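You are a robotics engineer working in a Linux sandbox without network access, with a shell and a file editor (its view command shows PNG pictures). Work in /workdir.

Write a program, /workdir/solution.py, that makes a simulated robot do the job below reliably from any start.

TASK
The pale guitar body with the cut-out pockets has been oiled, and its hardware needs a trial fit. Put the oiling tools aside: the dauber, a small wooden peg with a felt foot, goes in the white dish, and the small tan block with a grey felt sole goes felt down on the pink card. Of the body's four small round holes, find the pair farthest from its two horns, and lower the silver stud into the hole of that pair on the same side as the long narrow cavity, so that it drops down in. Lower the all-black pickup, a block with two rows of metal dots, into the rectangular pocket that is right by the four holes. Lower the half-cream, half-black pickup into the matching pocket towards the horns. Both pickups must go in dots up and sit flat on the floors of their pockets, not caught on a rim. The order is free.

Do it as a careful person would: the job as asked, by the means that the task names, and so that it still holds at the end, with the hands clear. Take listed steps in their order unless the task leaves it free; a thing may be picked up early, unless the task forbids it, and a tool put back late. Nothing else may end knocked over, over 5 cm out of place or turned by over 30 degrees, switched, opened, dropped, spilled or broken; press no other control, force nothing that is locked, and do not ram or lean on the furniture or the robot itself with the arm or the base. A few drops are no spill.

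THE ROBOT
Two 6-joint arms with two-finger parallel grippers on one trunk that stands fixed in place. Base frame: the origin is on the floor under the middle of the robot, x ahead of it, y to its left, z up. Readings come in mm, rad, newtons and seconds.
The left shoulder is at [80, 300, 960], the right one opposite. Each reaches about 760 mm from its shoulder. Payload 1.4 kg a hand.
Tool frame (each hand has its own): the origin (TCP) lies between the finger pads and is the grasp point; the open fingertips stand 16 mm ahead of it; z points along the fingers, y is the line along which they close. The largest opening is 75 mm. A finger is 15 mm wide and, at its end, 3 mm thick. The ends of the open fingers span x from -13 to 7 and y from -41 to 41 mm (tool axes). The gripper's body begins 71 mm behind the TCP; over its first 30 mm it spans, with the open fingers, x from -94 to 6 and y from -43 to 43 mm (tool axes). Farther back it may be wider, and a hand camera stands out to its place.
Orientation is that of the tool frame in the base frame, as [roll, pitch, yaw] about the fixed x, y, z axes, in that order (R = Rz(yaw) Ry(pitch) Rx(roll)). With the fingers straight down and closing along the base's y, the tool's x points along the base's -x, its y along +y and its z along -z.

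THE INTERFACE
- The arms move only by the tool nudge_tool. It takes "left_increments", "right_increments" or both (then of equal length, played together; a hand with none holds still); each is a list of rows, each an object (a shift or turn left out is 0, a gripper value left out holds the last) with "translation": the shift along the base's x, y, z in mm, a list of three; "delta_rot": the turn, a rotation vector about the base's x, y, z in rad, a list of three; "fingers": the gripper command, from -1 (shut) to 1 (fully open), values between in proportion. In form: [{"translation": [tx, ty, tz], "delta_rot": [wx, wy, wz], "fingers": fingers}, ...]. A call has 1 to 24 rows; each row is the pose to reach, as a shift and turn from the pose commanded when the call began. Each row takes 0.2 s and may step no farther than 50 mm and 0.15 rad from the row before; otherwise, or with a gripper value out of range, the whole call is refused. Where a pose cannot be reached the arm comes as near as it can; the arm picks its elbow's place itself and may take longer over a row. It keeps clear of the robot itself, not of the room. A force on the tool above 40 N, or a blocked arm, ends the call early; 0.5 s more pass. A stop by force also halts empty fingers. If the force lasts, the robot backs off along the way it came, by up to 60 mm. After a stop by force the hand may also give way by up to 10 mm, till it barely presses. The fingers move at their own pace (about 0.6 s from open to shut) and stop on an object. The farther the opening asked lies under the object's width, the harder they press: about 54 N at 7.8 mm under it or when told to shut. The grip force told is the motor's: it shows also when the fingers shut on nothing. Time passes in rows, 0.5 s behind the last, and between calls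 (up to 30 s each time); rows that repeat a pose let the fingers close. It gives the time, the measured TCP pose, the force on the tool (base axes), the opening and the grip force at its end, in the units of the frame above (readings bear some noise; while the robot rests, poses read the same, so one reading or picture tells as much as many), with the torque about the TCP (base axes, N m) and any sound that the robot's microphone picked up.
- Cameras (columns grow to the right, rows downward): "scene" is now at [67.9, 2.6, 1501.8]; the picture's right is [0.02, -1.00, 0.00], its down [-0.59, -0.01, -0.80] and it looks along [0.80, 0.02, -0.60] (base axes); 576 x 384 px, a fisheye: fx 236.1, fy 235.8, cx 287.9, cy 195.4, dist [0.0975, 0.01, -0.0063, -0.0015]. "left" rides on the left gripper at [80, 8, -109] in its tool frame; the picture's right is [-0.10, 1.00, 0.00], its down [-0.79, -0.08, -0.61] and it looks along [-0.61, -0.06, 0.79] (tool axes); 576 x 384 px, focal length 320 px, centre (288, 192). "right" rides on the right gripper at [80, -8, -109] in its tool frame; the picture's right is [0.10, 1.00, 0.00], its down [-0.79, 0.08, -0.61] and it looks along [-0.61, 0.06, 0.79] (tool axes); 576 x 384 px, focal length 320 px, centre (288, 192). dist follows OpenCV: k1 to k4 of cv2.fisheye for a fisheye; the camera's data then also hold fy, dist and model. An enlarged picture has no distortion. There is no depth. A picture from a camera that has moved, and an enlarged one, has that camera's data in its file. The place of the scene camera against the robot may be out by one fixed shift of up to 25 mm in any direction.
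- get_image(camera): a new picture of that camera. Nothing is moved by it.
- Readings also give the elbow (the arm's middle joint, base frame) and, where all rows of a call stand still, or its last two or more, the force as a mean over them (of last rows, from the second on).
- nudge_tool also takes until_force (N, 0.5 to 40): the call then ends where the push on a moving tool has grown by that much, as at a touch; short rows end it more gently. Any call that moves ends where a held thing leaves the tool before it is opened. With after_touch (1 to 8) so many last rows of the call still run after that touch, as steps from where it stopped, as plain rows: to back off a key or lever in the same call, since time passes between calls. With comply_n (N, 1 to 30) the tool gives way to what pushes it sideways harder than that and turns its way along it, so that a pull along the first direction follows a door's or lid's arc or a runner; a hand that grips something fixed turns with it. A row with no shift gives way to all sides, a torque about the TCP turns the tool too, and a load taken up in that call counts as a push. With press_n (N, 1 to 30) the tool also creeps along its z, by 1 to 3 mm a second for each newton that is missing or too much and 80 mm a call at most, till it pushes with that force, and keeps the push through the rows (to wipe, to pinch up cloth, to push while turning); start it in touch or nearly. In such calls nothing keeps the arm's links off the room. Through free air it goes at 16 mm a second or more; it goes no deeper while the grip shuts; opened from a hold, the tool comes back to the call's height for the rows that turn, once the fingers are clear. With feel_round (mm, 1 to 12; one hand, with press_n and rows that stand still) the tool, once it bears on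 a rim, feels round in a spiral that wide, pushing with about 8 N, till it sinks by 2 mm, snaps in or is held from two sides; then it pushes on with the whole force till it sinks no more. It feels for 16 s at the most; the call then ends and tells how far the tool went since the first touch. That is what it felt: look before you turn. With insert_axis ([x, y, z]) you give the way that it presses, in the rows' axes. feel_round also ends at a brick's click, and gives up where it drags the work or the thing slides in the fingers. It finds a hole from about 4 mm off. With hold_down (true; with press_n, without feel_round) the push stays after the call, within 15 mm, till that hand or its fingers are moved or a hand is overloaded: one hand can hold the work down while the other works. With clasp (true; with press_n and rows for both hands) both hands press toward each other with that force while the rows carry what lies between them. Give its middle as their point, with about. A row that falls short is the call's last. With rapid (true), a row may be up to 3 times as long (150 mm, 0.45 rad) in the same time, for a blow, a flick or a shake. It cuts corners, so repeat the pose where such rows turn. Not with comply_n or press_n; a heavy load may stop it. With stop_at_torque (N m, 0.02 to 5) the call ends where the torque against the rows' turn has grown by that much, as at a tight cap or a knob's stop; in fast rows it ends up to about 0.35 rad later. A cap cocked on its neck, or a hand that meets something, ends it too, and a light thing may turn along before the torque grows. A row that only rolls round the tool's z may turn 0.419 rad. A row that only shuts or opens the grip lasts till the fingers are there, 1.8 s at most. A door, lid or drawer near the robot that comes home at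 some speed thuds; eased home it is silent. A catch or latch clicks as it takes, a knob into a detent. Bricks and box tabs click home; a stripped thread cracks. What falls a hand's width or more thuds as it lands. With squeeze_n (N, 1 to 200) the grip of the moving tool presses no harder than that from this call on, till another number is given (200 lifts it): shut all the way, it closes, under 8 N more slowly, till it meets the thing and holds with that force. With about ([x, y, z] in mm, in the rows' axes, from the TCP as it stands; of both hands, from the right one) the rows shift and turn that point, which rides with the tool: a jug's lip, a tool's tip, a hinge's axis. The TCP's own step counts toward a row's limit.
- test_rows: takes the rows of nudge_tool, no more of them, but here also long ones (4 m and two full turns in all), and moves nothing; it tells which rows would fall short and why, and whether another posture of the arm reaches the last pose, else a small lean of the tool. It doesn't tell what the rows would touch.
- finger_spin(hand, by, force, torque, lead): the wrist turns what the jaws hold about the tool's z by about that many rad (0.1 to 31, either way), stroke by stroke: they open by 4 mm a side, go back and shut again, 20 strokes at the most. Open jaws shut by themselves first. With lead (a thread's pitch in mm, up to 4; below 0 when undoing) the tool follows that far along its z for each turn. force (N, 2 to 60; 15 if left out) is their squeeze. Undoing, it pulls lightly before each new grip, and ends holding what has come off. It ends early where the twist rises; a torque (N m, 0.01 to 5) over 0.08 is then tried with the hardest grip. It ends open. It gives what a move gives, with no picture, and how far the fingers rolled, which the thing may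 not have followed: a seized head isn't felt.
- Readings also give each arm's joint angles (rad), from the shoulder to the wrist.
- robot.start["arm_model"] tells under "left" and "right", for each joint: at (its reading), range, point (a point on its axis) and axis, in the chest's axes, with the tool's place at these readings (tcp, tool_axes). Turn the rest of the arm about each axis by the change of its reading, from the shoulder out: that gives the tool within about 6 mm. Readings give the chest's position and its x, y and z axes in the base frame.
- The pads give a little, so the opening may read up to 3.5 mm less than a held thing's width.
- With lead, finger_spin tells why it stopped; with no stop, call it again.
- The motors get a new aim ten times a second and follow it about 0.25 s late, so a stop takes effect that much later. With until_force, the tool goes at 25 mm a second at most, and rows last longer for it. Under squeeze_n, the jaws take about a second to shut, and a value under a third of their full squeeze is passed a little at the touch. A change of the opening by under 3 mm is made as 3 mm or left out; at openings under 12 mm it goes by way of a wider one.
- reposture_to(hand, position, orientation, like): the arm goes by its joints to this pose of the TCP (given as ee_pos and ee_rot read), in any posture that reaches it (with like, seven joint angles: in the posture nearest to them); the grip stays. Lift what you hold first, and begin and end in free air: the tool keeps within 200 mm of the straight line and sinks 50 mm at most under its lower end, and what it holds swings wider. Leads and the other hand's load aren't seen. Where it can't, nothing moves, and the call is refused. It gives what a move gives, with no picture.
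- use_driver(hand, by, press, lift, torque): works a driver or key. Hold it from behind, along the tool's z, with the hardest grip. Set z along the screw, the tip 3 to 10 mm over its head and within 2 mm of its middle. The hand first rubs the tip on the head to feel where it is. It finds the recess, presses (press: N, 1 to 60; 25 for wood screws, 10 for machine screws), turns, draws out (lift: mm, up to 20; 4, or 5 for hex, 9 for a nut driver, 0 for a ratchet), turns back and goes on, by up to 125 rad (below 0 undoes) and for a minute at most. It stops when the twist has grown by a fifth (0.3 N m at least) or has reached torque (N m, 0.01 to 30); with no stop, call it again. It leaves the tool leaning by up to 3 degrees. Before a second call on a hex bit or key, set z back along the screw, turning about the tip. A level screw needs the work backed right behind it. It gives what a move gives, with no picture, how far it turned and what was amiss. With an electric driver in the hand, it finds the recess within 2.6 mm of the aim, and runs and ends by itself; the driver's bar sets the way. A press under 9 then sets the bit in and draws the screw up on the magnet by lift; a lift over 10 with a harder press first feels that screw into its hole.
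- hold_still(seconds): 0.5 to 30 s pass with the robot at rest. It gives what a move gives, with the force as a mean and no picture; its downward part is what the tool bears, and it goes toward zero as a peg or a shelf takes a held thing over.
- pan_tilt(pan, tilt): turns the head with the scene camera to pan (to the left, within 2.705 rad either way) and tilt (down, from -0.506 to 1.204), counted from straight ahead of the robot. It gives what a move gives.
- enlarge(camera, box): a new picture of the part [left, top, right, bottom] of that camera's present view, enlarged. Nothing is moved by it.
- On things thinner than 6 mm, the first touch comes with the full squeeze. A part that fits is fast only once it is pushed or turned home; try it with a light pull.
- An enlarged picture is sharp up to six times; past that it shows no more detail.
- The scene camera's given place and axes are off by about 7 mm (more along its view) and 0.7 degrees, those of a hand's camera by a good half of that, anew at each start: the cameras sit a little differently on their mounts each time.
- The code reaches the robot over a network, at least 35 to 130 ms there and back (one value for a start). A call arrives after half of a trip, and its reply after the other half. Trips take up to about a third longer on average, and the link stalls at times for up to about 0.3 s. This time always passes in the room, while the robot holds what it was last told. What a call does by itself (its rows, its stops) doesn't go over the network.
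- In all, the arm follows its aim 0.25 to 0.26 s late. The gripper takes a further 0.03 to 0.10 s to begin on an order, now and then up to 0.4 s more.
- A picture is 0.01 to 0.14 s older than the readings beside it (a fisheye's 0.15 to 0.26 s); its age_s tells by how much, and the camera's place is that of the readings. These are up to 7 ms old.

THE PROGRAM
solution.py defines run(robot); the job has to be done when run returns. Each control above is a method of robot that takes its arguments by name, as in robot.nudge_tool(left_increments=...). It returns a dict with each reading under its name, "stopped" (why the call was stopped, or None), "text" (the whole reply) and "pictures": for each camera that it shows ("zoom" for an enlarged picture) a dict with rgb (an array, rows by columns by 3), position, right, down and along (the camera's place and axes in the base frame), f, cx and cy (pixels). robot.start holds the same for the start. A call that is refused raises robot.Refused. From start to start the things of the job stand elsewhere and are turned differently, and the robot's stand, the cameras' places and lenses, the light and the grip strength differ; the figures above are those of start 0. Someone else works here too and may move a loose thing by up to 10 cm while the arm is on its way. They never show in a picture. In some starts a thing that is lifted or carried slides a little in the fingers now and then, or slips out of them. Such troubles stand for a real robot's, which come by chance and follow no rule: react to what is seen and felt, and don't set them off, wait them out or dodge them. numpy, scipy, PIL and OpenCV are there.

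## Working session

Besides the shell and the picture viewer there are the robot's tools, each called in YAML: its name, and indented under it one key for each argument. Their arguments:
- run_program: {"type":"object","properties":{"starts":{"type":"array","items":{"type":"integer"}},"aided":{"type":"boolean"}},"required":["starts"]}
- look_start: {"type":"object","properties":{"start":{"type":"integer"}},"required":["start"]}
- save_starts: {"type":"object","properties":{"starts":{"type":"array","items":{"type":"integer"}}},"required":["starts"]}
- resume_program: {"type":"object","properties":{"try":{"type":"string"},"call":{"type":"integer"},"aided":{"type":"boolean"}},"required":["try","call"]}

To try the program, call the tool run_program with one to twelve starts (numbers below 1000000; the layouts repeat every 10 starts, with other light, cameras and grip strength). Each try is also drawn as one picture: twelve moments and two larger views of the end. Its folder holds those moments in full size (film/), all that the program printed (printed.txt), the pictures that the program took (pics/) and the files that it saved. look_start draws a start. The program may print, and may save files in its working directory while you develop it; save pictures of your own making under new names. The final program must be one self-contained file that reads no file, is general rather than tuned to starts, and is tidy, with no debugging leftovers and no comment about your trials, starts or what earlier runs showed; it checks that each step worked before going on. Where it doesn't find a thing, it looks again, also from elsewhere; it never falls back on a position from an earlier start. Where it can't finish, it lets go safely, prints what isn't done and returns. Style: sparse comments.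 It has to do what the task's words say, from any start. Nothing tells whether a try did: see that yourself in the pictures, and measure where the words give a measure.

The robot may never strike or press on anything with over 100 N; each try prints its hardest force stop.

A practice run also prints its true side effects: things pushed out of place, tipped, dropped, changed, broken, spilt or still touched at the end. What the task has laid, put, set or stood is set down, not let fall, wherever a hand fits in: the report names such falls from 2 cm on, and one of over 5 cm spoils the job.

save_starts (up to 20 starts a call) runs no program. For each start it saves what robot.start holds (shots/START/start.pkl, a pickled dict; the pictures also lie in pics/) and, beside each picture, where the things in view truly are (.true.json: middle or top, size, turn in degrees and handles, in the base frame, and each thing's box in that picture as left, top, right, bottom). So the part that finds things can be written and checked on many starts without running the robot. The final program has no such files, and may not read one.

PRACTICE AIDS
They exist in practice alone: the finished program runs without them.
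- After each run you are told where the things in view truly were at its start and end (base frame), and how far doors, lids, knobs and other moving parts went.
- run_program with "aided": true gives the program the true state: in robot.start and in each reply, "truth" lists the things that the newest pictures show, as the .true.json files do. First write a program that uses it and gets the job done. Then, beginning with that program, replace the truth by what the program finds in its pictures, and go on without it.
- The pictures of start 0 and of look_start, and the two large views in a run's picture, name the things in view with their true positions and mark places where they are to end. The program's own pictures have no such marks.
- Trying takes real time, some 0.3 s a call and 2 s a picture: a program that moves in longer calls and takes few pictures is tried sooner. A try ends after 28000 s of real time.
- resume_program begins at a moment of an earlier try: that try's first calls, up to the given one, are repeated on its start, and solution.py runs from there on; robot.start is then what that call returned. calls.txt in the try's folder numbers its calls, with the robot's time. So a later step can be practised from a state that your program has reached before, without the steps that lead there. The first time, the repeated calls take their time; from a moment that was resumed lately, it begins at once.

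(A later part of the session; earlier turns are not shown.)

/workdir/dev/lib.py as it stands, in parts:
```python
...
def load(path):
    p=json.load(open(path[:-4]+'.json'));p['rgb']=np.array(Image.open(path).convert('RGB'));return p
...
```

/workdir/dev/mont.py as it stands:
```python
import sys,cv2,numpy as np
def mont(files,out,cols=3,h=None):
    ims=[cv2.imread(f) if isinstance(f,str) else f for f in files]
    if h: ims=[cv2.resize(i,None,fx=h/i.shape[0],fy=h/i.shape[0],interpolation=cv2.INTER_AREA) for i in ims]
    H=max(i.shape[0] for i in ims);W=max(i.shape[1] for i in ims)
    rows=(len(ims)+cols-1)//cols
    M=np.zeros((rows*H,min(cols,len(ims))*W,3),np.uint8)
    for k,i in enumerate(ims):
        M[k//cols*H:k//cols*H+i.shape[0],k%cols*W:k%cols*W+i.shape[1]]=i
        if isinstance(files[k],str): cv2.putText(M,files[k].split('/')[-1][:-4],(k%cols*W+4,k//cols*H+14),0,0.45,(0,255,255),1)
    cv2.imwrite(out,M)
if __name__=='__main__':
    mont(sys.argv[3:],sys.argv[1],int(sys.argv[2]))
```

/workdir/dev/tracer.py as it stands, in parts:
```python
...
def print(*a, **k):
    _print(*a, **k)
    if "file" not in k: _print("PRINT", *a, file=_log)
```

```bash
cd /workdir/dev; sed -n 1,104p parts/d_models.py | cut -c1-140 | grep -v "^ *\[*-\?[0-9 ,.-]*\]*,\?$" ; cd ../runs; for r in 039_start53 040_start55 041_start63 048_start88 048_start90; do echo == $r; grep -n -B4 -A0 "^put the right arm was stopped" $r/trace.txt | cut -c1-170; done
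```

```text
# ---------------------------------------------------------------- the things of the job, each in its own frame
BENCH, TOP, FLOOR = 900.0, 942.0, 924.0  # heights of the bench, the guitar's top and its pickup pockets' floors
DISH_HEIGHT = 36.3
ANY, LIGHTER, DARKER = (0, 0, 0), (1, 0, 0), (-1, 0, 0)
# Edge of the guitar's top face in tenths of a millimetre; the horns point along -y, the long cavity lies at -x.
CONTOUR = np.array([pair.split(",") for pair in """
""".split()], float) / 10
HOLES = np.array([[-47.0, 85.6], [34.4, 87.3], [-42.6, 41.5], [31.1, 49.3]])
HOLE_RADIUS = 4.9
# Seen edges of one finger in the tool's frame, with y counted outward from its pad.
FINGER = np.array([[5.99, 25.02, -53.7], [5.78, 7.59, -11.8], [5.62, 2.79, 15.63], [5.27, 0, 15.07], [-5.99, 0, 15.0],
                   [-26.58, 0.24, -9.74]])
def guitar_edges(step):
    rims = [closed(ring(HOLE_RADIUS, 0, hole)[::-1]) for hole in HOLES]
    lines = [along(closed(np.c_[CONTOUR, np.zeros(len(CONTOUR))]), step)] + [along(rim, step / 2) for rim in rims]
    points, directions = (np.vstack(column) for column in zip(*lines))
    return points, -directions, np.tile(DARKER, (len(points), 1)).astype(float)
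GUITAR_EDGES = guitar_edges(3.0)
BRIDGE_POCKET = pose((-5.4, 1.3, FLOOR - TOP), 0.5 * DEG * UP)
NECK_POCKET = pose((-4.2, -97.2, FLOOR - TOP), 0.4 * DEG * UP)
STUD_HOLE = pose((-47.0, 84.4, 916 - TOP))
def guitar_relief():
    """Heights over the guitar's own frame, a millimetre to the cell, with its origin at cell (250, 250)."""
    top = cv2.fillPoly(np.zeros((500, 500), np.uint8), [(CONTOUR[:, ::-1] + 250).round().astype(np.int32)], 1)
    body = cv2.morphologyEx(top, cv2.MORPH_CLOSE, cv2.getStructuringElement(cv2.MORPH_ELLIPSE, (61, 61)))
    relief = np.where(body, 911.0, BENCH)
    relief[208:284, 230:274] = relief[210:285, 131:174] = FLOOR
    relief[219:274, 72:162] = 911.0
    return np.where(top, TOP, relief).astype(np.float32)
RELIEF = guitar_relief()
# Tints against the bench's colour (logarithms of green, red over green, blue over green) and their spreads.
TINTS = {"orange": ((-0.7, 0.22, -0.46), (0.5, 0.09, 0.11)), "tan": ((-0.05, 0.08, -0.22), (0.25, 0.05, 0.07)),
         "white": ((-0.15, -0.09, 0.06), (0.25, 0.035, 0.035)), "pink": ((-0.08, 0.2, 0.24), (0.4, 0.12, 0.08)),
         "black": ((-1.15, -0.09, 0.11), (0.7, 0.06, 0.06)), "cream": ((0.2, -0.06, 0.01), (0.22, 0.12, 0.14)),
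         "chrome": ((-0.5, -0.09, 0.06), (0.7, 0.045, 0.045)), "steel": ((-0.5, -0.01, -0.01), (0.22, 0.06, 0.06))}
WOOD = (0.3, -0.3, -0.9)
class Thing:
    """period: the turn about its upright after which it looks the same (0 if round). probes: (points, tint, weight).
    grips: (heading in its own frame, width, distance short of its middle), taken at grip_height.
    """
    def __init__(self, name, shape, probes, period, foot, grips=(), grip_height=0.0):
        self.name, self.shape, self.probes, self.period, self.foot = name, shape, probes, period, foot
        self.grips, self.grip_height = grips, grip_height
        self.T = None
def pickup(name, half):
    marks = [(ring(2.4, 18.4, (9.93 * i, y), 10), ANY, 0.25, 1) for i in np.arange(6) - 2.5 for y in (-8.65, 8.65)]
    rim = np.roll(rounded(65.7, 16.7, 8.35, 18.4, 8.7), 3, 0)[:16]
    marks.append((np.vstack([rim, rim * [-1, -1, 1]]), ANY, -1, 0.45))
    bobbins = [(slab(65.7, 16.7, 8.35, 15.8, 18.4, y), shade)
               for y, shade in ((-8.7, LIGHTER), (8.7, LIGHTER if half == "black" else ANY))]
    rows = [box((-27, -10, 10, 27), (4 * side, 13 * side), [18.4]) for side in (-1, 1)]
    if half == "black":
        probes = [(slab(60, 28, 7, 4, 18.4)[::2], "black", 1), (np.vstack(rows), "cream", -0.7)]
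    else:
        probes = [(rows[0], "black", 0.5), (rows[1], "cream", 0.5), (rows[1], "black", -0.7)]
    probes.append((rounded(96, 66, 25, 9)[::2], "black", -1.3))
    return Thing(name, Shape([(slab(66, 33.5, 6.8, 1.6, 15.8), LIGHTER)] + bobbins, marks), probes,
                 np.pi if half == "black" else 2 * np.pi, 12, ((0, 34, 0), (0, 34, 14), (np.pi / 2, 66, 0)), 19.5)
== 039_start53
138-    send r 4 t 213.1 miss [-0.5 -0.3 -0.9] gap 51.8 F [-0.8, 1.2, 0.8] room 0.98 [-117.  -210.9  -18.9] head -0.5 tilt 47.4 roll -0.1  
139-    send r 2 t 215.1 miss [0.  0.1 0. ] gap 33.4 F [-0.1, 0.3, 2.0] room 0.98 [-117.  -210.8  -18.9] head -0.5 tilt 47.4 roll 0.0  
140-take ok
141-    send r 4 t 217.6 miss [-0.6 -0.9  1.8] gap 0.0 F [0.7, 0.1, 0.2] room 1.14 [-117.6 -211.7   39. ] head -0.4 tilt 47.6 roll 0.1 stopped in row 4 (right hand): the 
142:put the right arm was stopped: stopped in row 4 (right hand): the held thing left the tool; the commanded pose is now the measured one
== 040_start55
137-    send r 4 t 166.3 miss [-0.1  0.1 -0.8] gap 51.5 F [-2.0, -0.8, 0.0] room 1.05 [-116.3 -211.4  -17.7] head -0.7 tilt 29.8 roll -0.1  
138-    send r 2 t 167.6 miss [0.1 0.4 0. ] gap 33.5 F [-2.1, -0.2, -0.1] room 1.05 [-116.2 -211.   -17.7] head -0.6 tilt 29.8 roll -0.1  
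139-take ok
140-    send r 4 t 169.6 miss [ 0.  -0.6 -2.6] gap 0.0 F [0.0, -0.4, -0.4] room 1.16 [-116.2 -211.2   51.7] head -0.7 tilt 29.9 roll 0.1 stopped in row 4 (right hand): th
141:put the right arm was stopped: stopped in row 4 (right hand): the held thing left the tool; the commanded pose is now the measured one
== 041_start63
124-    send r 4 t 151.1 miss [-0.7 -0.3 -1.1] gap 52.1 F [-4.0, -1.4, -1.6] room 0.97 [-117.8 -211.3  -19.9] head -0.7 tilt 47.2 roll -0.3  
125-    send r 2 t 152.3 miss [-0.2  0.6  0.3] gap 33.4 F [-2.6, 0.9, 0.3] room 0.98 [-118.  -210.7  -19.6] head -0.4 tilt 47.1 roll 0.0  
126-take ok
127-    send r 4 t 154.4 miss [1.6 1.  2.7] gap 0.0 F [-0.2, 0.4, 0.0] room 1.20 [-116.4 -209.7   55.1] head -0.3 tilt 47.4 roll 0.3 stopped in row 4 (right hand): the he
128:put the right arm was stopped: stopped in row 4 (right hand): the held thing left the tool; the commanded pose is now the measured one
== 048_start88
121-    send r 4 t 169.8 miss [ 0.4 -0.4  1.8] gap 52.1 F [5.2, 1.2, -1.2] room 1.00 [-115.9 -211.4  -16.1] head -0.7 tilt 34.8 roll 0.0  
122-    send r 2 t 171.1 miss [ 0.3 -0.8  0.1] gap 33.3 F [2.8, 0.8, -0.4] room 1.00 [-115.6 -212.2  -16. ] head -0.7 tilt 34.8 roll -0.1  
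123-take ok
124-    send r 4 t 173.2 miss [ 0.4  0.3 -2.3] gap 0.0 F [-1.4, 0.9, 0.2] room 1.20 [-115.3 -211.9   53.8] head -0.8 tilt 34.6 roll -0.1 stopped in row 4 (right hand): th
125:put the right arm was stopped: stopped in row 4 (right hand): the held thing left the tool; the commanded pose is now the measured one
== 048_start90
119-take ok
120-    send r 4 t 157.9 miss [-4.3 -1.  -5.8] gap 33.0 F [-3.6, 0.6, -3.9] room 1.21 [-120.7 -211.7   47.5] head -0.3 tilt 41.2 roll 0.4  
121-    send r 4 t 159.4 miss [0.2 2.6 1. ] gap 33.0 F [5.9, 0.2, -0.2] room 1.20 [-117.  -210.6   53.3] head -0.3 tilt 42.3 roll 0.2  
122-    send r 8 t 161.5 miss [-28.2 -41.3   2.8] gap 0.0 F [0.2, 1.3, 0.8] room 0.78 [ -46.5 -138.6   56.5] head 0.4 tilt 43.5 roll -0.0 stopped in row 6 (right hand): t
123:put the right arm was stopped: stopped in row 6 (right hand): the held thing left the tool; the commanded pose is now the measured one
--
149-    send r 4 t 193.2 miss [-0.5  0.  -0.3] gap 52.4 F [3.6, 0.0, 0.8] room 1.17 [ -67.2 -196.4  -18.6] head 5.3 tilt 42.3 roll -0.0  
150-    send r 2 t 194.3 miss [-0.3  0.4 -0.2] gap 33.3 F [0.0, 0.2, 1.2] room 1.17 [ -67.5 -197.   -18.8] head 5.5 tilt 42.3 roll -0.0  
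151-take ok
152-    send r 4 t 196.0 miss [ 0.3  0.5 -0.5] gap 0.0 F [-0.2, -0.2, -2.1] room 0.95 [ -67.2 -196.5   52.7] head 5.4 tilt 42.4 roll -0.0 stopped in row 4 (right hand): t
153:put the right arm was stopped: stopped in row 4 (right hand): the held thing left the tool; the commanded pose is now the measured one
```

```bash
cd /workdir/dev; ls *.py | tr '\n' ' '; echo; for t in t19 t26 t29 t30; do echo "== $t"; head -c 1500 $t.py; echo; done; ls ../shots | tr '\n' ' '
```

```text
ba_guitar.py ba_guitar2.py ed.py ex.py exp1.py exp10.py exp11.py exp12.py exp13.py exp14.py exp15.py exp16.py exp17.py exp18.py exp19.py exp2.py exp20.py exp3.py exp4.py exp5.py exp6.py exp7.py exp8.py exp9.py expc.py finger_ba.py fr1.py fr2.py fr3.py fr4.py fr5.py fr6.py kin0.py last_solution.py lib.py mkmodels.py mkplans.py models_src.py mont.py norm_guitar.py plot.py reg.py show.py summ.py t1.py t10.py t11.py t12.py t13.py t14.py t15.py t16.py t17.py t18.py t19.py t2.py t20.py t21.py t22.py t23.py t24.py t25.py t26.py t27.py t28.py t29.py t3.py t30.py t4.py t5.py t6.py t7.py t8.py t9.py tracer.py vis0.py 
== t19
from lib import *
import re,multiprocessing as mp,lib
cv2.setNumThreads(1)
def one(d):
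    out=[];first=None
    for l in open(d+'/trace.txt'):
        m=re.match(r'\s+held.*?#(\d+) share ([\d.]+) hits (\d+)',l)
        if l.startswith('LOOK') and out and 'slide' in l and out[-1][-1] is None:
            out[-1][-1]=np.array(re.search(r'slide \[([^\]]*)\]',l)[1].split(),float)
        if not m: continue
        try: name,w,(arm,view),k=snap(f'{d}/snap_{int(m[1]):03d}.pkl')
        except Exception as e: continue
        new=first is None or not np.allclose(first,arm.first_hold)
        if not new: arm.hold=hold
        first=arm.first_hold
        res=[];f0=lib.fit
        def f(*aa,**kk):
            r=f0(*aa,**kk);res.append(r);return r
        lib.fit=f
        ok=True
        try: w.sight_held(arm,view)
        except Failed: ok=False
        lib.fit=f0;hold=arm.hold
        x=twist_between(pose(PAD),arm.hold@inv(first)@pose(PAD))
        r=min(res,key=lambda r:np.abs(r.x-x).sum())
        out.append([d[14:],int(m[1]),arm.held.name[:6],new,float(m[2]),r.share if ok else 0,x/[1,1,1,DEG,DEG,DEG],None])
    return out
if __name__=='__main__':
    ds=sorted(sum((glob.glob(f'/workdir/runs/{a}*') for a in sys.argv[2:]),[]))
    with mp.Pool() as P: R=sum(P.map(one,ds,1),[])
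    pickle.dump(R,open(sys.argv[1],'wb'))
    for tag,i,j in (('old',7,4),('new',6,5)):
        jumps=[(a[0],b[1],b[2],np.round(b[i]-a[i],1).tolist()) for a,b in zip(R,R[1:]) if not b[3] and a[i] is not None
== t26
from t23 import *
def one(job):
    n,gain,gamma,lee=job
    w,truth=planworld(n,gain,gamma);out=[]
    for th,xy in zip(w.things,truth):
        if os.environ.get("ONLY","") not in th.name: continue
        if n==42 and 'card' in th.name: continue
        rows=[]
        for merit,T in w.candidates(th,lee):
            T2,share=w.refine(th,T,w.plan,w.plan.told);d=np.linalg.norm(T2[:2,3]-xy);rows.append((d,merit,share))
        key=lambda r:r[1]+2*r[2]
        t=max([r for r in rows if r[0]<7],key=key,default=(0,0,0));f=max([r for r in rows if r[0]>=7],key=key,default=(0,0,0))
        out.append((key(t)-key(f),n,th.name[:6],t,f))
    return out
if __name__=='__main__':
    ns=sorted(int(f[:-4]) for f in os.listdir('plans'))[::int(sys.argv[4])]
    with mp.Pool() as P: R=sorted(sum(P.map(one,[(n,*map(float,sys.argv[1:4])) for n in ns],1),[]),key=lambda r:r[0])
    for r in R[:10]: print('%.2f'%r[0],r[1],r[2],'true %.1f %.2f %.2f'%r[3],'false %.0f %.2f %.2f'%r[4])
    print('low share',sorted([(round(r[3][2],2),r[1],r[2]) for r in R])[:8])

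== t29
from lib import *
import re,multiprocessing as mp,lib
cv2.setNumThreads(1)
def cases(d):
    out=[];n=None
    for l in open(d+'/trace.txt'):
        m=re.match(r'\s+held.*?#(\d+) share',l)
        if m: n=int(m[1])
        if l.startswith('TRUE') and n:
            m=re.search(r"stud', \[([^\]]*)\], (\d+)\).*hole', \[([^\]]*)\]",l)
            if m: out.append((d,n,int(m[2]),np.array(m[1].split(','),float)-np.array(m[3].split(','),float)))
            n=None
    return out
SW=np.arange(-18,19,3)
def scan(c):
    d,n,tilt,rel=c
    name,w,(arm,view),k=snap(f'{d}/snap_{n:03d}.pkl')
    thing,pivot=arm.held,pose(PAD);own=inv(pivot)@arm.first_hold
    model=w.model(thing,arm.tool@arm.hold)
    rows=[]
    mm=int(view.f/130)
    for s in SW:
        sw=pose(rot=np.array([0,s*DEG,0]))
        place=lambda x: inv(arm.mount)@nudged(pivot,x)@sw@own
        r=fit([view],model,place,spread([1.5,0.5,1.5],np.array([1.2,0.15,1.2])*DEG),[mm+2]*2+NEAR[2:])
        T=arm.tool@nudged(pivot,r.x)@sw@own
        rows.append([r.merit,r.share,lean_of(T)/DEG,r.x[0],r.x[2],T[2,3]-TOP])
    return c,np.array(rows)
if __name__=='__main__':
    C=sum((cases(d) for d in sorted(glob.glob('/workdir/runs/045*'))),[])
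    C=[c for i,c in enumerate(C) if c[2]<4 or i%8==0]
    with mp.Pool(2) as P: R=P.map(scan,C,4)
    pickle.dump(R,open('sw.pkl','wb'))
    for c,r in R[::2]:
        b=r[:,0].argmax()
        print(c[0][-2:],c[1],'tilt',c[2],'z %.0f'%(c[3][2]-44),'best sw',SW[b],'lean %.0f'%r[b,2],'xz',r[b,3
== t30
from t29 import *
SW=np.array([0,-4,-8,-12,4,8,12])
def scan2(c):
    d,n,tilt,rel=c
    name,w,(arm,view),k=snap(f'{d}/snap_{n:03d}.pkl')
    thing,pivot=arm.held,pose(PAD);own=inv(pivot)@arm.first_hold
    model=w.model(thing,arm.tool@arm.hold)
    down=np.r_[-arm.tool[2,:3],0,0,0]
    rows=[];mm=int(view.f/130)
    for s in SW:
        sw=pose(rot=np.array([0,s*DEG,0]))
        place=lambda x: inv(arm.mount)@nudged(pivot,x)@sw@own
        rs=[fit([view],model,place,spread([3,0.5,3],np.array([1.2,0.15,1.2])*DEG),[mm+2]*2+NEAR[2:],start=sl*down) for sl in (-1.5,0,1.5,3)]
        r=max(rs,key=lambda r:r.merit-np.linalg.norm(r.x[:3])/50)
        T=arm.tool@nudged(pivot,r.x)@sw@own
        rows.append([r.merit,np.linalg.norm(r.x[:3]),lean_of(T)/DEG,T[2,3]-TOP])
    return c,np.array(rows)
if __name__=='__main__':
    C=sum((cases(d) for d in sorted(glob.glob('/workdir/runs/04[45]*'))),[])
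    C=[c for c in C if c[3][2]-44>5]
    C=[c for i,c in enumerate(C) if c[2]<4 or i%6==0]
    with mp.Pool(2) as P: R=P.map(scan2,C,4)
    pickle.dump(R,open('sw2.pkl','wb'))
    for c,r in R[::2]:
        sc=r[:,0]-r[:,1]/50-0.004*abs(SW);b=sc.argmax()
        print(c[0][-10:],c[1],'tilt',c[2],'z %.0f'%(c[3][2]-44),'sw',SW[b],'lean %.0f'%r[b,2],(100*r[:,0]).astype(int),r[:,1].round(1))

0 1 10 11 12 13 14 15 16 17 18 19 2 3 4 5 6 7 8 9 
```

```bash
cd /workdir/dev; cat parts/a_geom.py parts/c_vision.py
```

```text
"""Trial fit of guitar hardware: clears away the oiling tools, then seats a stud and two pickups."""
import itertools
from collections import Counter, namedtuple

import cv2
import numpy as np
from scipy.linalg import block_diag
from scipy.spatial.transform import Rotation

UP = np.array([0.0, 0.0, 1.0])
DEG = np.pi / 180


class Failed(Exception):
    pass


# ---------------------------------------------------------------- geometry (mm, rad, 4 x 4 poses)

def pose(at=(0, 0, 0), rot=None):
    T = np.eye(4)
    T[:3, 3] = at
    if rot is not None:
        T[:3, :3] = turn(rot) if np.ndim(rot) == 1 else rot
    return T


def turn(vector):
    return cv2.Rodrigues(np.asarray(vector, float))[0]


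def turn_between(A, B):
    return Rotation.from_matrix(B[:3, :3] @ A[:3, :3].T).as_rotvec()


def inv(T):
    return pose(-T[:3, :3].T @ T[:3, 3], T[:3, :3].T)


def apply(T, points):
    return np.asarray(points) @ T[:3, :3].T + T[:3, 3]


def nudged(T, twist):
    """T shifted by twist[:3] and turned about its own origin by twist[3:], both in the outer axes."""
    return pose(T[:3, 3] + twist[:3], turn(twist[3:]) @ T[:3, :3])


def twist_between(A, B):
    return np.r_[B[:3, 3] - A[:3, 3], turn_between(A, B)]


def raised(T, height):
    return pose(T[:3, 3] + height * UP, T[:3, :3])


def unit(v):
    return v / np.maximum(np.linalg.norm(v, axis=-1, keepdims=True), 1e-9)


def wrap(angle):
    return (angle + np.pi) % (2 * np.pi) - np.pi


def bearing(v):
    return np.arctan2(v[1], v[0])


def lean_of(T):
    return np.arccos(np.clip(T[2, 2], -1, 1))


def spread(*sigmas):
    return np.diag(np.square(np.hstack(sigmas)))


def hand_axes(heading, tilt):
    """Tool axes with a level closing line and the fingers tilted from straight down towards the heading."""
    z = np.array([np.sin(tilt) * np.cos(heading), np.sin(tilt) * np.sin(heading), -np.cos(tilt)])
    y = np.array([-np.sin(heading), np.cos(heading), 0.0])
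    return np.c_[np.cross(y, z), y, z]


def ring(radius, z, centre=(0, 0), count=24):
    a = np.arange(count) * 2 * np.pi / count
    return np.c_[centre[0] + radius * np.cos(a), centre[1] + radius * np.sin(a), np.full(count, z)]


def lathe(*profile):
    return np.vstack([ring(radius, z) for radius, z in profile])


def rounded(length, width, radius, z, y=0.0):
    a = np.linspace(0, np.pi / 2, 5)
    corner = np.c_[length / 2 - radius * (1 - np.cos(a)), width / 2 - radius * (1 - np.sin(a))]
    half = np.vstack([corner, corner[::-1] * [-1, 1]])
    return np.c_[np.vstack([half, -half]) + [0, y], np.full(20, z)]


def slab(length, width, radius, low, high, y=0.0):
    return np.vstack([rounded(length, width, radius, z, y) for z in (low, high)])


def box(xs, ys, zs):
    return np.array(list(itertools.product(xs, ys, zs)), float)


def along(line, step):
    """Evenly spaced points of a polyline, with its direction at each."""
    run = np.r_[0, np.cumsum(np.linalg.norm(np.diff(line, axis=0), axis=1))]
    count = max(int(run[-1] / step), 1)
    s = (np.arange(count) + 0.5) * run[-1] / count
    i = np.clip(np.searchsorted(run, s) - 1, 0, len(line) - 2)
    direction = unit(line[i + 1] - line[i])
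    return line[i] + direction * (s - run[i])[:, None], direction


def closed(line):
    return np.vstack([line, line[:1]])


def widened(image, radius):
    size = 2 * int(round(radius)) + 1
    return cv2.dilate(image, cv2.getStructuringElement(cv2.MORPH_ELLIPSE, (size, size)))


# ---------------------------------------------------------------- pictures and edge fitting

class View:
    """One pinhole picture, prepared for edge search."""

    def __init__(self, picture):
        self.rgb = np.ascontiguousarray(picture["rgb"], np.uint8)
        self.f = float(picture["f"])
        self.centre = np.array([picture["cx"], picture["cy"]]) - 0.5
        self.size = np.array(self.rgb.shape[1::-1])
        u, _, v = np.linalg.svd(np.array([picture["right"], picture["down"], picture["along"]]).T)
        self.told = pose(picture["position"], u @ v)
        lab = cv2.cvtColor(self.rgb.astype(np.float32) / 255, cv2.COLOR_RGB2Lab)
        self.lab = np.dstack([cv2.GaussianBlur(lab[..., 0], (0, 0), 0.8), cv2.GaussianBlur(lab[..., 1:], (0, 0), 1.3)])
        self.hidden = np.zeros(self.rgb.shape[:2], np.uint8)

    def pixels(self, points):
        return self.centre + self.f * points[..., :2] / np.maximum(points[..., 2:], 5.0)

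    def rays(self, pixels):
        pixels = np.atleast_2d(pixels)
        return np.c_[(pixels - self.centre) / self.f, np.ones(len(pixels))]

    def inside(self, pixels, margin=4):
        return ((pixels >= margin) & (pixels < self.size - 1 - margin)).all(-1)

    def sample(self, image, pixels):
        pixels = pixels.astype(np.float32)
        return cv2.remap(image, pixels[..., 0], pixels[..., 1], cv2.INTER_LINEAR, borderMode=cv2.BORDER_REPLICATE)

    def cover(self, solids, margin=3):
        """Mask of convex solids given in the camera's frame."""
        mask = np.zeros(self.rgb.shape[:2], np.uint8)
        for solid in solids:
            solid = solid[solid[:, 2] > 10]
            if len(solid) > 2:
                corners = np.clip(self.pixels(solid), -9999, 9999).round().astype(np.int32)
                cv2.fillConvexPoly(mask, cv2.convexHull(corners), 1)
        return cv2.dilate(mask, np.ones((2 * margin + 1,) * 2, np.uint8))


class Edges:
    """Edge points of a model in one view; the outside lies to the left of each direction in the picture.

    A point's shade is the Lab change expected on the way out, or zero where any change will do.
    """

    def __init__(self, view, T, points, directions, shades, hidden=None):
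        seen = apply(T, points)
        pixels = view.pixels(seen)
        keep = view.inside(pixels) & (seen[:, 2] > 20)
        at = pixels[keep].round().astype(int)
        free = view.hidden[at[:, 1], at[:, 0]] == 0
        keep[keep] = free if hidden is None else free & (hidden[at[:, 1], at[:, 0]] == 0)
        self.view, self.points, self.shades, self.pixels = view, points[keep], shades[keep], pixels[keep]
        ahead = unit(view.pixels(apply(T, self.points + 0.05 * directions[keep])) - self.pixels)
        self.normals = np.c_[ahead[:, 1], -ahead[:, 0]]

    def motions(self, T):
        """How each point's pixel moves with a twist of the model in the camera's axes."""
        seen = apply(T, self.points)
        shift = np.zeros((len(seen), 2, 3))
        shift[:, 0, 0] = shift[:, 1, 1] = 1
        shift[:, :, 2] = -seen[:, :2] / seen[:, 2:]
        shift *= self.view.f / seen[:, 2, None, None]
        return np.dstack([shift, np.cross((seen - T[:3, 3])[:, None], shift)])

    def strength(self, change):
        expected = np.einsum("n...c,nc->n...", change, self.shades)
        free = ~self.shades.any(1)
        expected[free] = np.linalg.norm(change[free] * [1, 1.5, 1.5], axis=-1)
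        return expected

    def search(self, reach):
        """Distance along each normal to the likeliest edge, and that edge's contrast."""
        steps = np.arange(-reach - 1, reach + 1.01, 0.5)
        line = self.pixels[:, None] + self.normals[:, None] * steps[:, None]
        side = self.normals[:, None, ::-1] * [1, -1]
        profile = sum(self.view.sample(self.view.lab, line + k * side) for k in (-1.2, 0, 1.2)) / 3
        slope, steps = self.strength(profile[:, 2:] - profile[:, :-2]), steps[2:-2]
        before, here, after = slope[:, :-2], slope[:, 1:-1], slope[:, 2:]
        merit = np.where((here > before) & (here >= after), np.clip(here, 0, 10), 0)
        merit = merit * np.exp(-0.5 * (steps / reach) ** 2)
        best = np.arange(len(merit)), merit.argmax(1)
        a, b, c = before[best], here[best], after[best]
        offset = np.clip(0.25 * (a - c) / np.minimum(a - 2 * b + c, -1e-6), -0.5, 0.5)
        return steps[best[1]] + offset, np.where(merit[best] > 0, b, 0)

    def best_shift(self, reach, step):
        """The picture shift that lays these edges best on the picture's own."""
        if len(self.points) < 8:
            return np.zeros(2)
        smooth = cv2.GaussianBlur(self.view.lab, (0, 0), 0.6 * step)
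        grid = np.arange(-(reach // step), reach // step + 1) * step
        shifts = np.array(list(itertools.product(grid, grid)), float)
        spots = self.pixels[:, None] + shifts
        across = 0.5 * step * self.normals[:, None]
        change = self.view.sample(smooth, spots + across) - self.view.sample(smooth, spots - across)
        across = across[..., ::-1] * [1, -1]
        lengthwise = self.view.sample(smooth, spots + across) - self.view.sample(smooth, spots - across)
        slope = self.strength(change)
        merit = slope / (np.abs(slope) + 2 * np.linalg.norm(lengthwise, axis=-1) + 1.5)
        merit = (merit * self.view.inside(spots) * (self.view.sample(self.view.hidden, spots) == 0)).mean(0)
        return shifts[merit.argmax()]


Fit = namedtuple("Fit", "x cov share hits merit")
NEAR = [8, 8, 6, 4, 4, 3, 2]  # reaches of the edge search in pixels, round by round


def fit(views, model, place, prior, reaches, shift=None, start=None):
    """Finds the parameters x, with the prior N(0, prior), that lay a model's edges on pictures of one camera.

    place(x) is the model's pose in the camera's frame; shift = (reach, step) first slides it over the first picture.
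    """
    x = np.zeros(len(prior)) if start is None else np.array(start, float)
    known = np.linalg.inv(prior)
    T = place(x)
    twists = np.array([twist_between(T, place(x + d)) / d.sum() for d in np.diag(1e-3 * np.sqrt(np.diag(prior)))]).T
    if shift:
        edges = model(views[0], T)
        goal = edges.pixels + edges.best_shift(*shift)
        for _ in range(3 if len(goal) else 0):
            T = place(x)
            J = edges.motions(T).reshape(-1, 6) @ twists
            miss = (goal - views[0].pixels(apply(T, edges.points))).ravel()
            weight = 2.0 / len(goal)
            x = x + np.linalg.solve(known + weight * J.T @ J, weight * J.T @ miss - known @ x)
    for least in reaches:
        T = place(x)
        A, b, found = known.copy(), -known @ x, np.zeros(0)
        for view in views:
            edges = model(view, T)
            if len(edges.points) < 3:
                continue
            scale = view.f / apply(T, edges.points)[:, 2]
            reach = max(least, round(0.7 * np.median(scale)))
            miss, contrast = edges.search(reach)
            J = np.einsum("nij,ni->nj", edges.motions(T), edges.normals) @ twists
            trust = (contrast > 0.8) * np.minimum(contrast / 4, 1) / (1 + (3 * miss / reach) ** 2) ** 2
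            # Neighbouring points share their errors, so many of them count no more than a few dozen.
            weight = trust / (0.15 * reach ** 2) * min(1, 60 / len(miss))
            A += J.T @ (J * weight[:, None])
            b += J.T @ (weight * miss)
            found = np.r_[found, contrast * (np.abs(miss) < np.maximum(1.3, 0.5 * scale))]
        x = x + np.linalg.solve(A, b)
    hits, count = int((found > 1.2).sum()), max(len(found), 1)
    return Fit(x, np.linalg.inv(A), hits / count, hits, np.minimum(found / 10, 1).sum() / count)


def best_fit(views, model, place, prior, shift, start=None):
    """Tries nearer and wider searches, with and without sliding first, till one finds most of the edges."""
    fits = []
    for reaches, slide in itertools.product((NEAR, [24, 24, 20, 16, 12, 12] + NEAR), (shift, None)):
        fits.append(fit(views, model, place, prior, reaches, slide, start))
        if fits[-1].share > 0.8:
            break
    return max(fits, key=lambda found: found.hits)


class Shape:
    """A thing as convex solids, each with the shade of its outline, and marks that show between two elevations."""

    def __init__(self, solids, marks=()):
        self.solids = [solid for solid, _ in solids]
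        self.shades = [shade for _, shade in solids]
        self.marks = marks
        self.points = np.vstack(self.solids)

    def outline(self, view, T):
        hulls = []
        for solid in self.solids:
            pixels = view.pixels(apply(T, solid)).astype(np.float32)
            order = cv2.convexHull(pixels, clockwise=False, returnPoints=False)[:, 0]
            hulls.append((solid[order], pixels[order]))
        spacing = max(0.5, 3.0 * T[2, 3] / view.f)
        found = []
        for k, ((corners, _), shade) in enumerate(zip(hulls, self.shades)):
            if shade is None:
                continue
            points, directions = along(closed(corners), spacing)
            pixels = view.pixels(apply(T, points))
            keep = np.ones(len(points), bool)
            for _, other in hulls[:k] + hulls[k + 1:]:
                sides = unit(np.roll(other, -1, 0) - other)
                offset = pixels[:, None] - other
                keep &= (sides[:, 0] * offset[..., 1] - sides[:, 1] * offset[..., 0]).min(1) < 0.3
            found.append((points[keep], directions[keep], np.tile(shade, (keep.sum(), 1))))
        eye = inv(T)[:3, 3]
        for line, shade, lowest, highest in self.marks:
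            if lowest < unit(eye - line.mean(0))[2] <= highest:
                points, directions = along(closed(line[::-1]), spacing)
                found.append((points, directions, np.tile(shade, (len(points), 1))))
        return [np.vstack(column).astype(float) for column in zip(*found)]
```

```bash
cd /workdir/dev; grep -l "choose(" t*.py; cat lib.py | head -60; python3 - <<'E'
import json,glob
for n in range(10):
    th={}
    for f in glob.glob(f'/workdir/shots/{n}/pics/*.true.json'):
        d=json.load(open(f))
        L=d if isinstance(d,list) else d.get('things',d)
        for t in L:
            th[t['name']]=t
    def g(k):
        t=th.get(k)
        return None if t is None else ([round(v) for v in (t.get('middle') or t.get('top'))[:2]],round(t.get('turn',t.get('turned',0)) or 0))
    G=g('guitar body')[0]
    print(n,'guitar',G,*[(k[:6],g(k)) for k in ('white oil dish','build card','black pickup')])
E
```

```text
t17.py
t6.py
import glob,sys,pickle
sys.path.insert(0,'/workdir/dev')
for f in sorted(glob.glob('/workdir/dev/parts/*.py')): exec(compile(open(f).read(),f,'exec'))
from mont import mont
np.set_printoptions(precision=2,suppress=True,linewidth=200)
def draw(view,edges,im=None,colour=(0,0,255),n=0):
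    im=view.rgb[...,::-1].copy() if im is None else im
    for u,nn in zip(edges.pixels,edges.normals):
        cv2.circle(im,tuple((u*16).astype(int)),10,colour,-1,cv2.LINE_AA,4)
        if n: cv2.line(im,tuple((u*16).astype(int)),tuple(((u+n*nn)*16).astype(int)),colour,1,cv2.LINE_AA,4)
    return im
import json,os
from PIL import Image
def load(path):
    p=json.load(open(path[:-4]+'.json'));p['rgb']=np.array(Image.open(path).convert('RGB'));return p
def zooms(run): return [load(f) for f in sorted(glob.glob(f'/workdir/runs/{run}/pics/*_zoom.png'))]
TRUTH=pickle.load(open('/workdir/dev/truth.pkl','rb'))

def _view(v):
    _,png,f,c,told,hid=v
    view=View(dict(rgb=cv2.imdecode(np.frombuffer(png,np.uint8),1),f=f,cx=c[0]+.5,cy=c[1]+.5,position=told[:3,3],right=told[:3,0],down=told[:3,1],along=told[:3,2]))
    view.hidden=cv2.imdecode(np.frombuffer(hid,np.uint8),0);return view
def snap(path):
    d=pickle.load(open(path,'rb'));w=World(None);w.guitar,w.eye_errors[0.0]=d["guitar"],d["eye_error"]
    T={t.name:t for t in w.things}
    for n,x in d['things'].items(): T[n].T=x
    def un(v):
        if isinstance(v,list): return [un(x) for x in v]
        if isinstance(v,tuple) and v and isinstance(v[0],str):
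            if v[0]=='view': return _view(v)
            if v[0]=='thing': return T[v[1]]
            if v[0]=='arm':
                a=Arm.__new__(Arm);a.side=v[1];a.sign=1 if v[1]=='left' else -1;a.shoulder=np.array([60.,300*a.sign,960]);a.state=v[3];a.play=0.;a.calibrated=True;a.slack=np.zeros(6)
                for k,x in v[2].items(): setattr(a,k,un(x))
                return a
        return v
    return d['name'],w,un(d['args']),d['kw']
LAST=[]
_fit0=fit
def fit(views, model, place, prior, reaches, shift=None, start=None):
    r=_fit0(views, model, place, prior, reaches, shift, start);LAST[:]=[views,model,place(r.x),r,place(np.zeros(len(r.x)))];return r
def overlay(k=0,scale=1,crop=None):
    views,model,T,r,T0=LAST;v=views[k];e=model(v,T)
    im=cv2.resize(v.rgb[...,::-1],None,fx=scale,fy=scale,interpolation=cv2.INTER_CUBIC)
    if len(e.points)>2:
        sc=v.f/apply(T,e.points)[:,2];miss,con=e.search(max(2,round(.7*np.median(sc))))
        ok=(con>1.2)&(np.abs(miss)<np.maximum(1.3,.5*sc))
        for u,o in zip(e.pixels,ok): cv2.circle(im,tuple((((u+.5)*scale-.5)*16).astype(int)),14,(0,200,0) if o else (0,0,255),-1,cv2.LINE_AA,4)
    if crop:
        lo=np.maximum((e.pixels.min(0)-15)*scale,0).astype(int);hi=((e.pixels.max(0)+15)*scale).astype(int);im=im[lo[1]:hi[1],lo[0]:hi[0]]
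    return imTraceback (most recent call last):
  File "<stdin>", line 12, in <module>
  File "<stdin>", line 11, in g
TypeError: 'NoneType' object is not subscriptable
```

```bash
cd /workdir/dev; cat t17.py; echo ------; python3 - <<'E'
import pickle
T=pickle.load(open('truth.pkl','rb'))
print(type(T)); 
for k in list(T)[:10]:
    t=T[k]; print(k,{n[:9]:v for n,v in t.items() if any(s in n for s in('guitar body','dish','card','black'))})
E
ls ../shots/0 ../shots/0/pics; head -c 600 ../shots/0/pics/*scene.true.json
```

```text
from t13 import *
import re
rng=np.random.default_rng(int(sys.argv[1]))
for run in sys.argv[2:]:
    tr=open(f'/workdir/runs/{run}/trace.txt').read()
    n=int(re.findall(r'#(\d+)',tr[:tr.index('choose black')])[-1])
    j=state(run,n);w=j.world;th=j.black;s=int(run.split('start')[1])%10
    off=w.guitar[:3,3]-np.r_[TRUTH[s]['guitar body']['centre'][:2],942];gx,gy=TRUTH[s]['guitar body']['centre'][:2]
    T0=th.T
    for k in range(7):
        th.T=T0 if k==0 else pose(np.array([gx+rng.uniform(-110,70),gy+rng.uniform(265,410),900])+off,rng.uniform(0,np.pi)*UP)
        if k and np.linalg.norm((th.T-j.block.T)[:2,3])<100: continue
        line='%s %s yaw %3.0f:'%(run[-2:],(th.T[:2,3]-off[:2]).round(),bearing(th.T[:,0])/DEG%180)
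        for hop in range(3):
            try: pick,place,spot=j.choose(th)
            except Failed as e:
                line+=' FAIL picks %d'%len(grips(w,w.heights(2,but=th),j.arms,th,th.T));break
            line+=' %s%d[%.1f %.1f]t%.0f'%(pick.arm.side[0],pick.width,pick.cost,place.cost,np.arccos(-pick.tool[2,2])/DEG)
            if spot is None: break
            th.T=spot;line+=' ->%s@%.0f'%((inv(w.guitar)@spot)[:3,3].round().astype(int),bearing(spot[:,0])/DEG)
        print(line,flush=True)
------
<class 'dict'>
0 {'white oil': {'name': 'white oil dish', 'centre': [670.0, -356.0, 918.0], 'size': [74.0, 72.0, 37.0], 'yaw': 178.0, 'tilt': 0, 'foot_top_z': [900.0, 937.0], 'box': [380, 213, 396, 232]}, 'build car': {'name': 'build card', 'centre': [491.0, 444.0, 901.0], 'size': [127.0, 76.0, 2.0], 'yaw': -108.0, 'tilt': 0, 'foot_top_z': [900.0, 902.0], 'box': [133, 247, 169, 277]}, 'black pic': {'name': 'black pickup', 'centre': [562.0, 267.0, 910.0], 'size': [34.0, 67.0, 20.0], 'yaw': 22.0, 'tilt': 0, 'foot_top_z': [900.0, 919.0], 'box': [199, 239, 222, 255]}, 'guitar bo': {'name': 'guitar body', 'centre': [619.0, -56.0, 921.0], 'size': [435.0, 330.0, 42.0], 'yaw': -90.0, 'tilt': 0, 'foot_top_z': [900.0, 942.0], 'box': [241, 199, 366, 279]}}
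1 {'build car': {'name': 'build card', 'centre': [460.0, 447.0, 901.0], 'size': [127.0, 76.0, 2.0], 'yaw': 138.0, 'tilt': 0, 'foot_top_z': [900.0, 902.0], 'box': [180, 241, 195, 251]}, 'black pic': {'name': 'black pickup', 'centre': [567.0, 328.0, 910.0], 'size': [34.0, 67.0, 20.0], 'yaw': -121.0, 'tilt': 0, 'foot_top_z': [900.0, 919.0], 'box': [232, 209, 252, 226]}, 'guitar bo': {'name': 'guitar body', 'centre': [569.0, -56.0, 921.0], 'size': [435.0, 330.0, 42.0], 'yaw': -90.0, 'tilt': 0, 'foot_top_z': [900.0, 942.0], 'box': [283, 192, 420, 279]}, 'white oil': {'name': 'white oil dish', 'centre': [501, -419, 918], 'yaw': 48, 'foot_top_z': [900, 937]}}
2 {'black pic': {'name': 'black pickup', 'centre': [474.0, 311.0, 910.0], 'size': [34.0, 67.0, 20.0], 'yaw': -49.0, 'tilt': 0, 'foot_top_z': [900.0, 919.0], 'box': [203, 163, 222, 182]}, 'guitar bo': {'name': 'guitar body', 'centre': [569.0, -56.0, 921.0], 'size': [435.0, 330.0, 42.0], 'yaw': -90.0, 'tilt': 0, 'foot_top_z': [900.0, 942.0], 'box': [261, 117, 397, 200]}, 'build car': {'name': 'build card', 'centre': [542.0, 436.0, 901.0], 'size': [127.0, 76.0, 2.0], 'yaw': -59.0, 'tilt': 0, 'foot_top_z': [900.0, 902.0]}, 'white oil': {'name': 'white oil dish', 'centre': [538, -420, 918], 'yaw': -34, 'foot_top_z': [900, 937]}}
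3 {'white oil': {'name': 'white oil dish', 'centre': [636.0, -332.0, 918.0], 'size': [74.0, 72.0, 37.0], 'yaw': 49.0, 'tilt': 0, 'foot_top_z': [900.0, 937.0], 'box': [357, 160, 372, 180]}, 'build car': {'name': 'build card', 'centre': [488.0, 367.0, 901.0], 'size': [127.0, 76.0, 2.0], 'yaw': -72.0, 'tilt': 0, 'foot_top_z': [900.0, 902.0], 'box': [139, 217, 153, 241]}, 'guitar bo': {'name': 'guitar body', 'centre': [619.0, -6.0, 921.0], 'size': [435.0, 330.0, 42.0], 'yaw': -90.0, 'tilt': 0, 'foot_top_z': [900.0, 942.0], 'box': [206, 149, 333, 229]}, 'black pic': {'name': 'black pickup', 'centre': [597, 404, 910], 'yaw': 96, 'foot_top_z': [900, 919]}}
4 {'build car': {'name': 'build card', 'centre': [502.0, 415.0, 901.0], 'size': [127.0, 76.0, 2.0], 'yaw': 172.0, 'tilt': 0, 'foot_top_z': [900.0, 902.0], 'box': [199, 159, 225, 189]}, 'black pic': {'name': 'black pickup', 'centre': [593.0, 260.0, 910.0], 'size': [34.0, 67.0, 20.0], 'yaw': 95.0, 'tilt': 0, 'foot_top_z': [900.0, 919.0], 'box': [265, 156, 280, 173]}, 'guitar bo': {'name': 'guitar body', 'centre': [619.0, -6.0, 921.0], 'size': [435.0, 330.0, 42.0], 'yaw': -90.0, 'tilt': 0, 'foot_top_z': [900.0, 942.0], 'box': [282, 133, 417, 216]}, 'white oil': {'name': 'white oil dish', 'centre': [599, -400, 918], 'yaw': 128, 'foot_top_z': [900, 937]}}
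5 {'white oil': {'name': 'white oil dish', 'centre': [591.0, -431.0, 918.0], 'size': [74.0, 72.0, 37.0], 'yaw': -80.0, 'tilt': 0, 'foot_top_z': [900.0, 937.0], 'box': [371, 144, 390, 151]}, 'build car': {'name': 'build card', 'centre': [439.0, 428.0, 901.0], 'size': [127.0, 76.0, 2.0], 'yaw': 177.0, 'tilt': 0, 'foot_top_z': [900.0, 902.0], 'box': [104, 203, 139, 243]}, 'black pic': {'name': 'black pickup', 'centre': [468.0, 315.0, 910.0], 'size': [34.0, 67.0, 20.0], 'yaw': 127.0, 'tilt': 0, 'foot_top_z': [900.0, 919.0], 'box': [146, 199, 165, 219]}, 'guitar bo': {'name': 'guitar body', 'centre': [569.0, -56.0, 921.0], 'size': [435.0, 330.0, 42.0], 'yaw': -90.0, 'tilt': 0, 'foot_top_z': [900.0, 942.0], 'box': [204, 134, 334, 221]}}
6 {'build car': {'name': 'build card', 'centre': [633.0, 349.0, 901.0], 'size': [127.0, 76.0, 2.0], 'yaw': 88.0, 'tilt': 0, 'foot_top_z': [900.0, 902.0], 'box': [104, 270, 139, 301]}, 'black pic': {'name': 'black pickup', 'centre': [686.0, 230.0, 910.0], 'size': [34.0, 67.0, 20.0], 'yaw': -19.0, 'tilt': 0, 'foot_top_z': [900.0, 919.0], 'box': [140, 259, 162, 273]}, 'guitar bo': {'name': 'guitar body', 'centre': [619.0, -106.0, 921.0], 'size': [435.0, 330.0, 42.0], 'yaw': -90.0, 'tilt': 0, 'foot_top_z': [900.0, 942.0], 'box': [180, 220, 302, 315]}, 'white oil': {'name': 'white oil dish', 'centre': [636, -383, 918], 'yaw': -77, 'foot_top_z': [900, 937]}}
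7 {'white oil': {'name': 'white oil dish', 'centre': [497.0, -395.0, 918.0], 'size': [74.0, 72.0, 37.0], 'yaw': -118.0, 'tilt': 0, 'foot_top_z': [900.0, 937.0], 'box': [441, 128, 454, 151]}, 'build car': {'name': 'build card', 'centre': [482.0, 449.0, 901.0], 'size': [127.0, 76.0, 2.0], 'yaw': 67.0, 'tilt': 0, 'foot_top_z': [900.0, 902.0], 'box': [165, 97, 206, 112]}, 'black pic': {'name': 'black pickup', 'centre': [612.0, 243.0, 910.0], 'size': [34.0, 67.0, 20.0], 'yaw': 103.0, 'tilt': 0, 'foot_top_z': [900.0, 919.0], 'box': [250, 67, 262, 86]}, 'guitar bo': {'name': 'guitar body', 'centre': [569.0, -56.0, 921.0], 'size': [435.0, 330.0, 42.0], 'yaw': -90.0, 'tilt': 0, 'foot_top_z': [900.0, 942.0], 'box': [273, 53, 421, 142]}}
8 {'white oil': {'name': 'white oil dish', 'centre': [584.0, -450.0, 918.0], 'size': [74.0, 72.0, 37.0], 'yaw': 3.0, 'tilt': 0, 'foot_top_z': [900.0, 937.0], 'box': [427, 267, 451, 288]}, 'build car': {'name': 'build card', 'centre': [447.0, 302.0, 901.0], 'size': [127.0, 76.0, 2.0], 'yaw': 76.0, 'tilt': 0, 'foot_top_z': [900.0, 902.0], 'box': [181, 288, 223, 324]}, 'black pic': {'name': 'black pickup', 'centre': [559.0, 351.0, 910.0], 'size': [34.0, 67.0, 20.0], 'yaw': 31.0, 'tilt': 0, 'foot_top_z': [900.0, 919.0], 'box': [193, 265, 207, 280]}, 'guitar bo': {'name': 'guitar body', 'centre': [569.0, -6.0, 921.0], 'size': [435.0, 330.0, 42.0], 'yaw': -90.0, 'tilt': 0, 'foot_top_z': [900.0, 942.0], 'box': [229, 237, 371, 328]}}
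9 {'white oil': {'name': 'white oil dish', 'centre': [547.0, -370.0, 918.0], 'size': [74.0, 72.0, 37.0], 'yaw': -52.0, 'tilt': 0, 'foot_top_z': [900.0, 937.0], 'box': [381, 149, 388, 169]}, 'build car': {'name': 'build card', 'centre': [447.0, 485.0, 901.0], 'size': [127.0, 76.0, 2.0], 'yaw': -134.0, 'tilt': 0, 'foot_top_z': [900.0, 902.0], 'box': [119, 190, 146, 214]}, 'black pic': {'name': 'black pickup', 'centre': [469.0, 287.0, 910.0], 'size': [34.0, 67.0, 20.0], 'yaw': -159.0, 'tilt': 0, 'foot_top_z': [900.0, 919.0], 'box': [176, 177, 199, 195]}, 'guitar bo': {'name': 'guitar body', 'centre': [569.0, -56.0, 921.0], 'size': [435.0, 330.0, 42.0], 'yaw': -90.0, 'tilt': 0, 'foot_top_z': [900.0, 942.0], 'box': [227, 122, 357, 203]}}
../shots/0:
pics
start.pkl

../shots/0/pics:
000_left.json
000_left.png
000_left.true.json
000_right.json
000_right.png
000_right.true.json
000_scene.json
000_scene.png
000_scene.true.json
{"time_s": 0.0, "things": [{"name": "lower tailpiece hole", "top": [572.0, 28.0, 916.0], "size": [10.0, 10.0], "yaw": -15.0}, {"name": "felt oil dauber", "centre": [614.0, -163.0, 943.0], "size": [28.0, 27.0, 64.0], "yaw": -90.0, "tilt": 0, "foot_top_z": [911.0, 975.0], "box": [336, 222, 345, 240]}, {"name": "white oil dish", "centre": [670.0, -356.0, 918.0], "size": [74.0, 72.0, 37.0], "yaw": 178.0, "tilt": 0, "foot_top_z": [900.0, 937.0], "box": [380, 213, 396, 232]}, {"name": "felt waxing block", "centre": [580.0, 140.0, 958.0], "size": [60.0, 40.0, 32.0], "yaw": -90.0, "tilt": 0, "foot_top
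```

```bash
cd /workdir/dev; cat t13.py | head -30; nproc
```

```text
from lib import *
import resource,time
def state(run,upto):
    """Job as it stood at snap number upto."""
    s=int(run.split('start')[1])
    class R: start=pickle.load(open(f'../shots/{s%10}/start.pkl','rb'))
    j=Job(R)
    arms={}
    for f in sorted(glob.glob(f'/workdir/runs/{run}/snap_*.pkl')):
        if int(f[-7:-4])>upto: break
        n,w,a,k=snap(f);arms[a[0].side]=a[0]
    j.world.guitar,j.world.eye_errors=w.guitar,w.eye_errors
    for t,u in zip(j.world.things,w.things): t.T=u.T
    j.arms=[arms['left'],arms['right']]
    for a in j.arms: a.held=None
    Z=sorted(glob.glob(f'/workdir/runs/{run}/pics/*_zoom.png'))[:4]
    j.world.plan=j.world.plan_view([View(load(f)) for f in Z])
    return j
def tool(w,T):
    T=inv(w.guitar)@T;return "%s head %.0f tilt %.1f"%(T[:3,3].round(),bearing(T[:,1])/DEG-90,np.arccos(-T[2,2])/DEG)
if __name__=='__main__':
    j=state(sys.argv[1],int(sys.argv[2]));w=j.world;th=j.black
    print(resource.getrusage(0).ru_maxrss/1024)
    for a in j.arms: print(a.side,a.error[:3],a.error[6:11]/DEG,a.error[11:14],a.error[14:17]/DEG,twist_between(a.told_mount,a.mount)[:3])
    h=w.heights(2,but=th)
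    picks=grips(w,h,j.arms,th,th.T)
    places=grips(w,h-4,j.arms,th,j.release_pose(th,j.goal(th)),lambda x:x+8)
    for k,g in sorted(places.items()): print(k[0],k[1:3],'%.1f'%(k[3]/DEG),'%.2f room %.2f'%(g.cost,g.arm.room(g.tool)),'pick %.2f'%picks[k].cost if k in picks else '')
    t=time.time();rel=j.relays(th,h,picks,places);print(len(rel),time.time()-t)
    for o in sorted(rel,key=lambda o:o[0])[:5]: print('%.2f'%o[0],o[3][:3,3],bearing(o[3][:,0])/DEG,o[1] and tool(w,o[2].tool))
2
```

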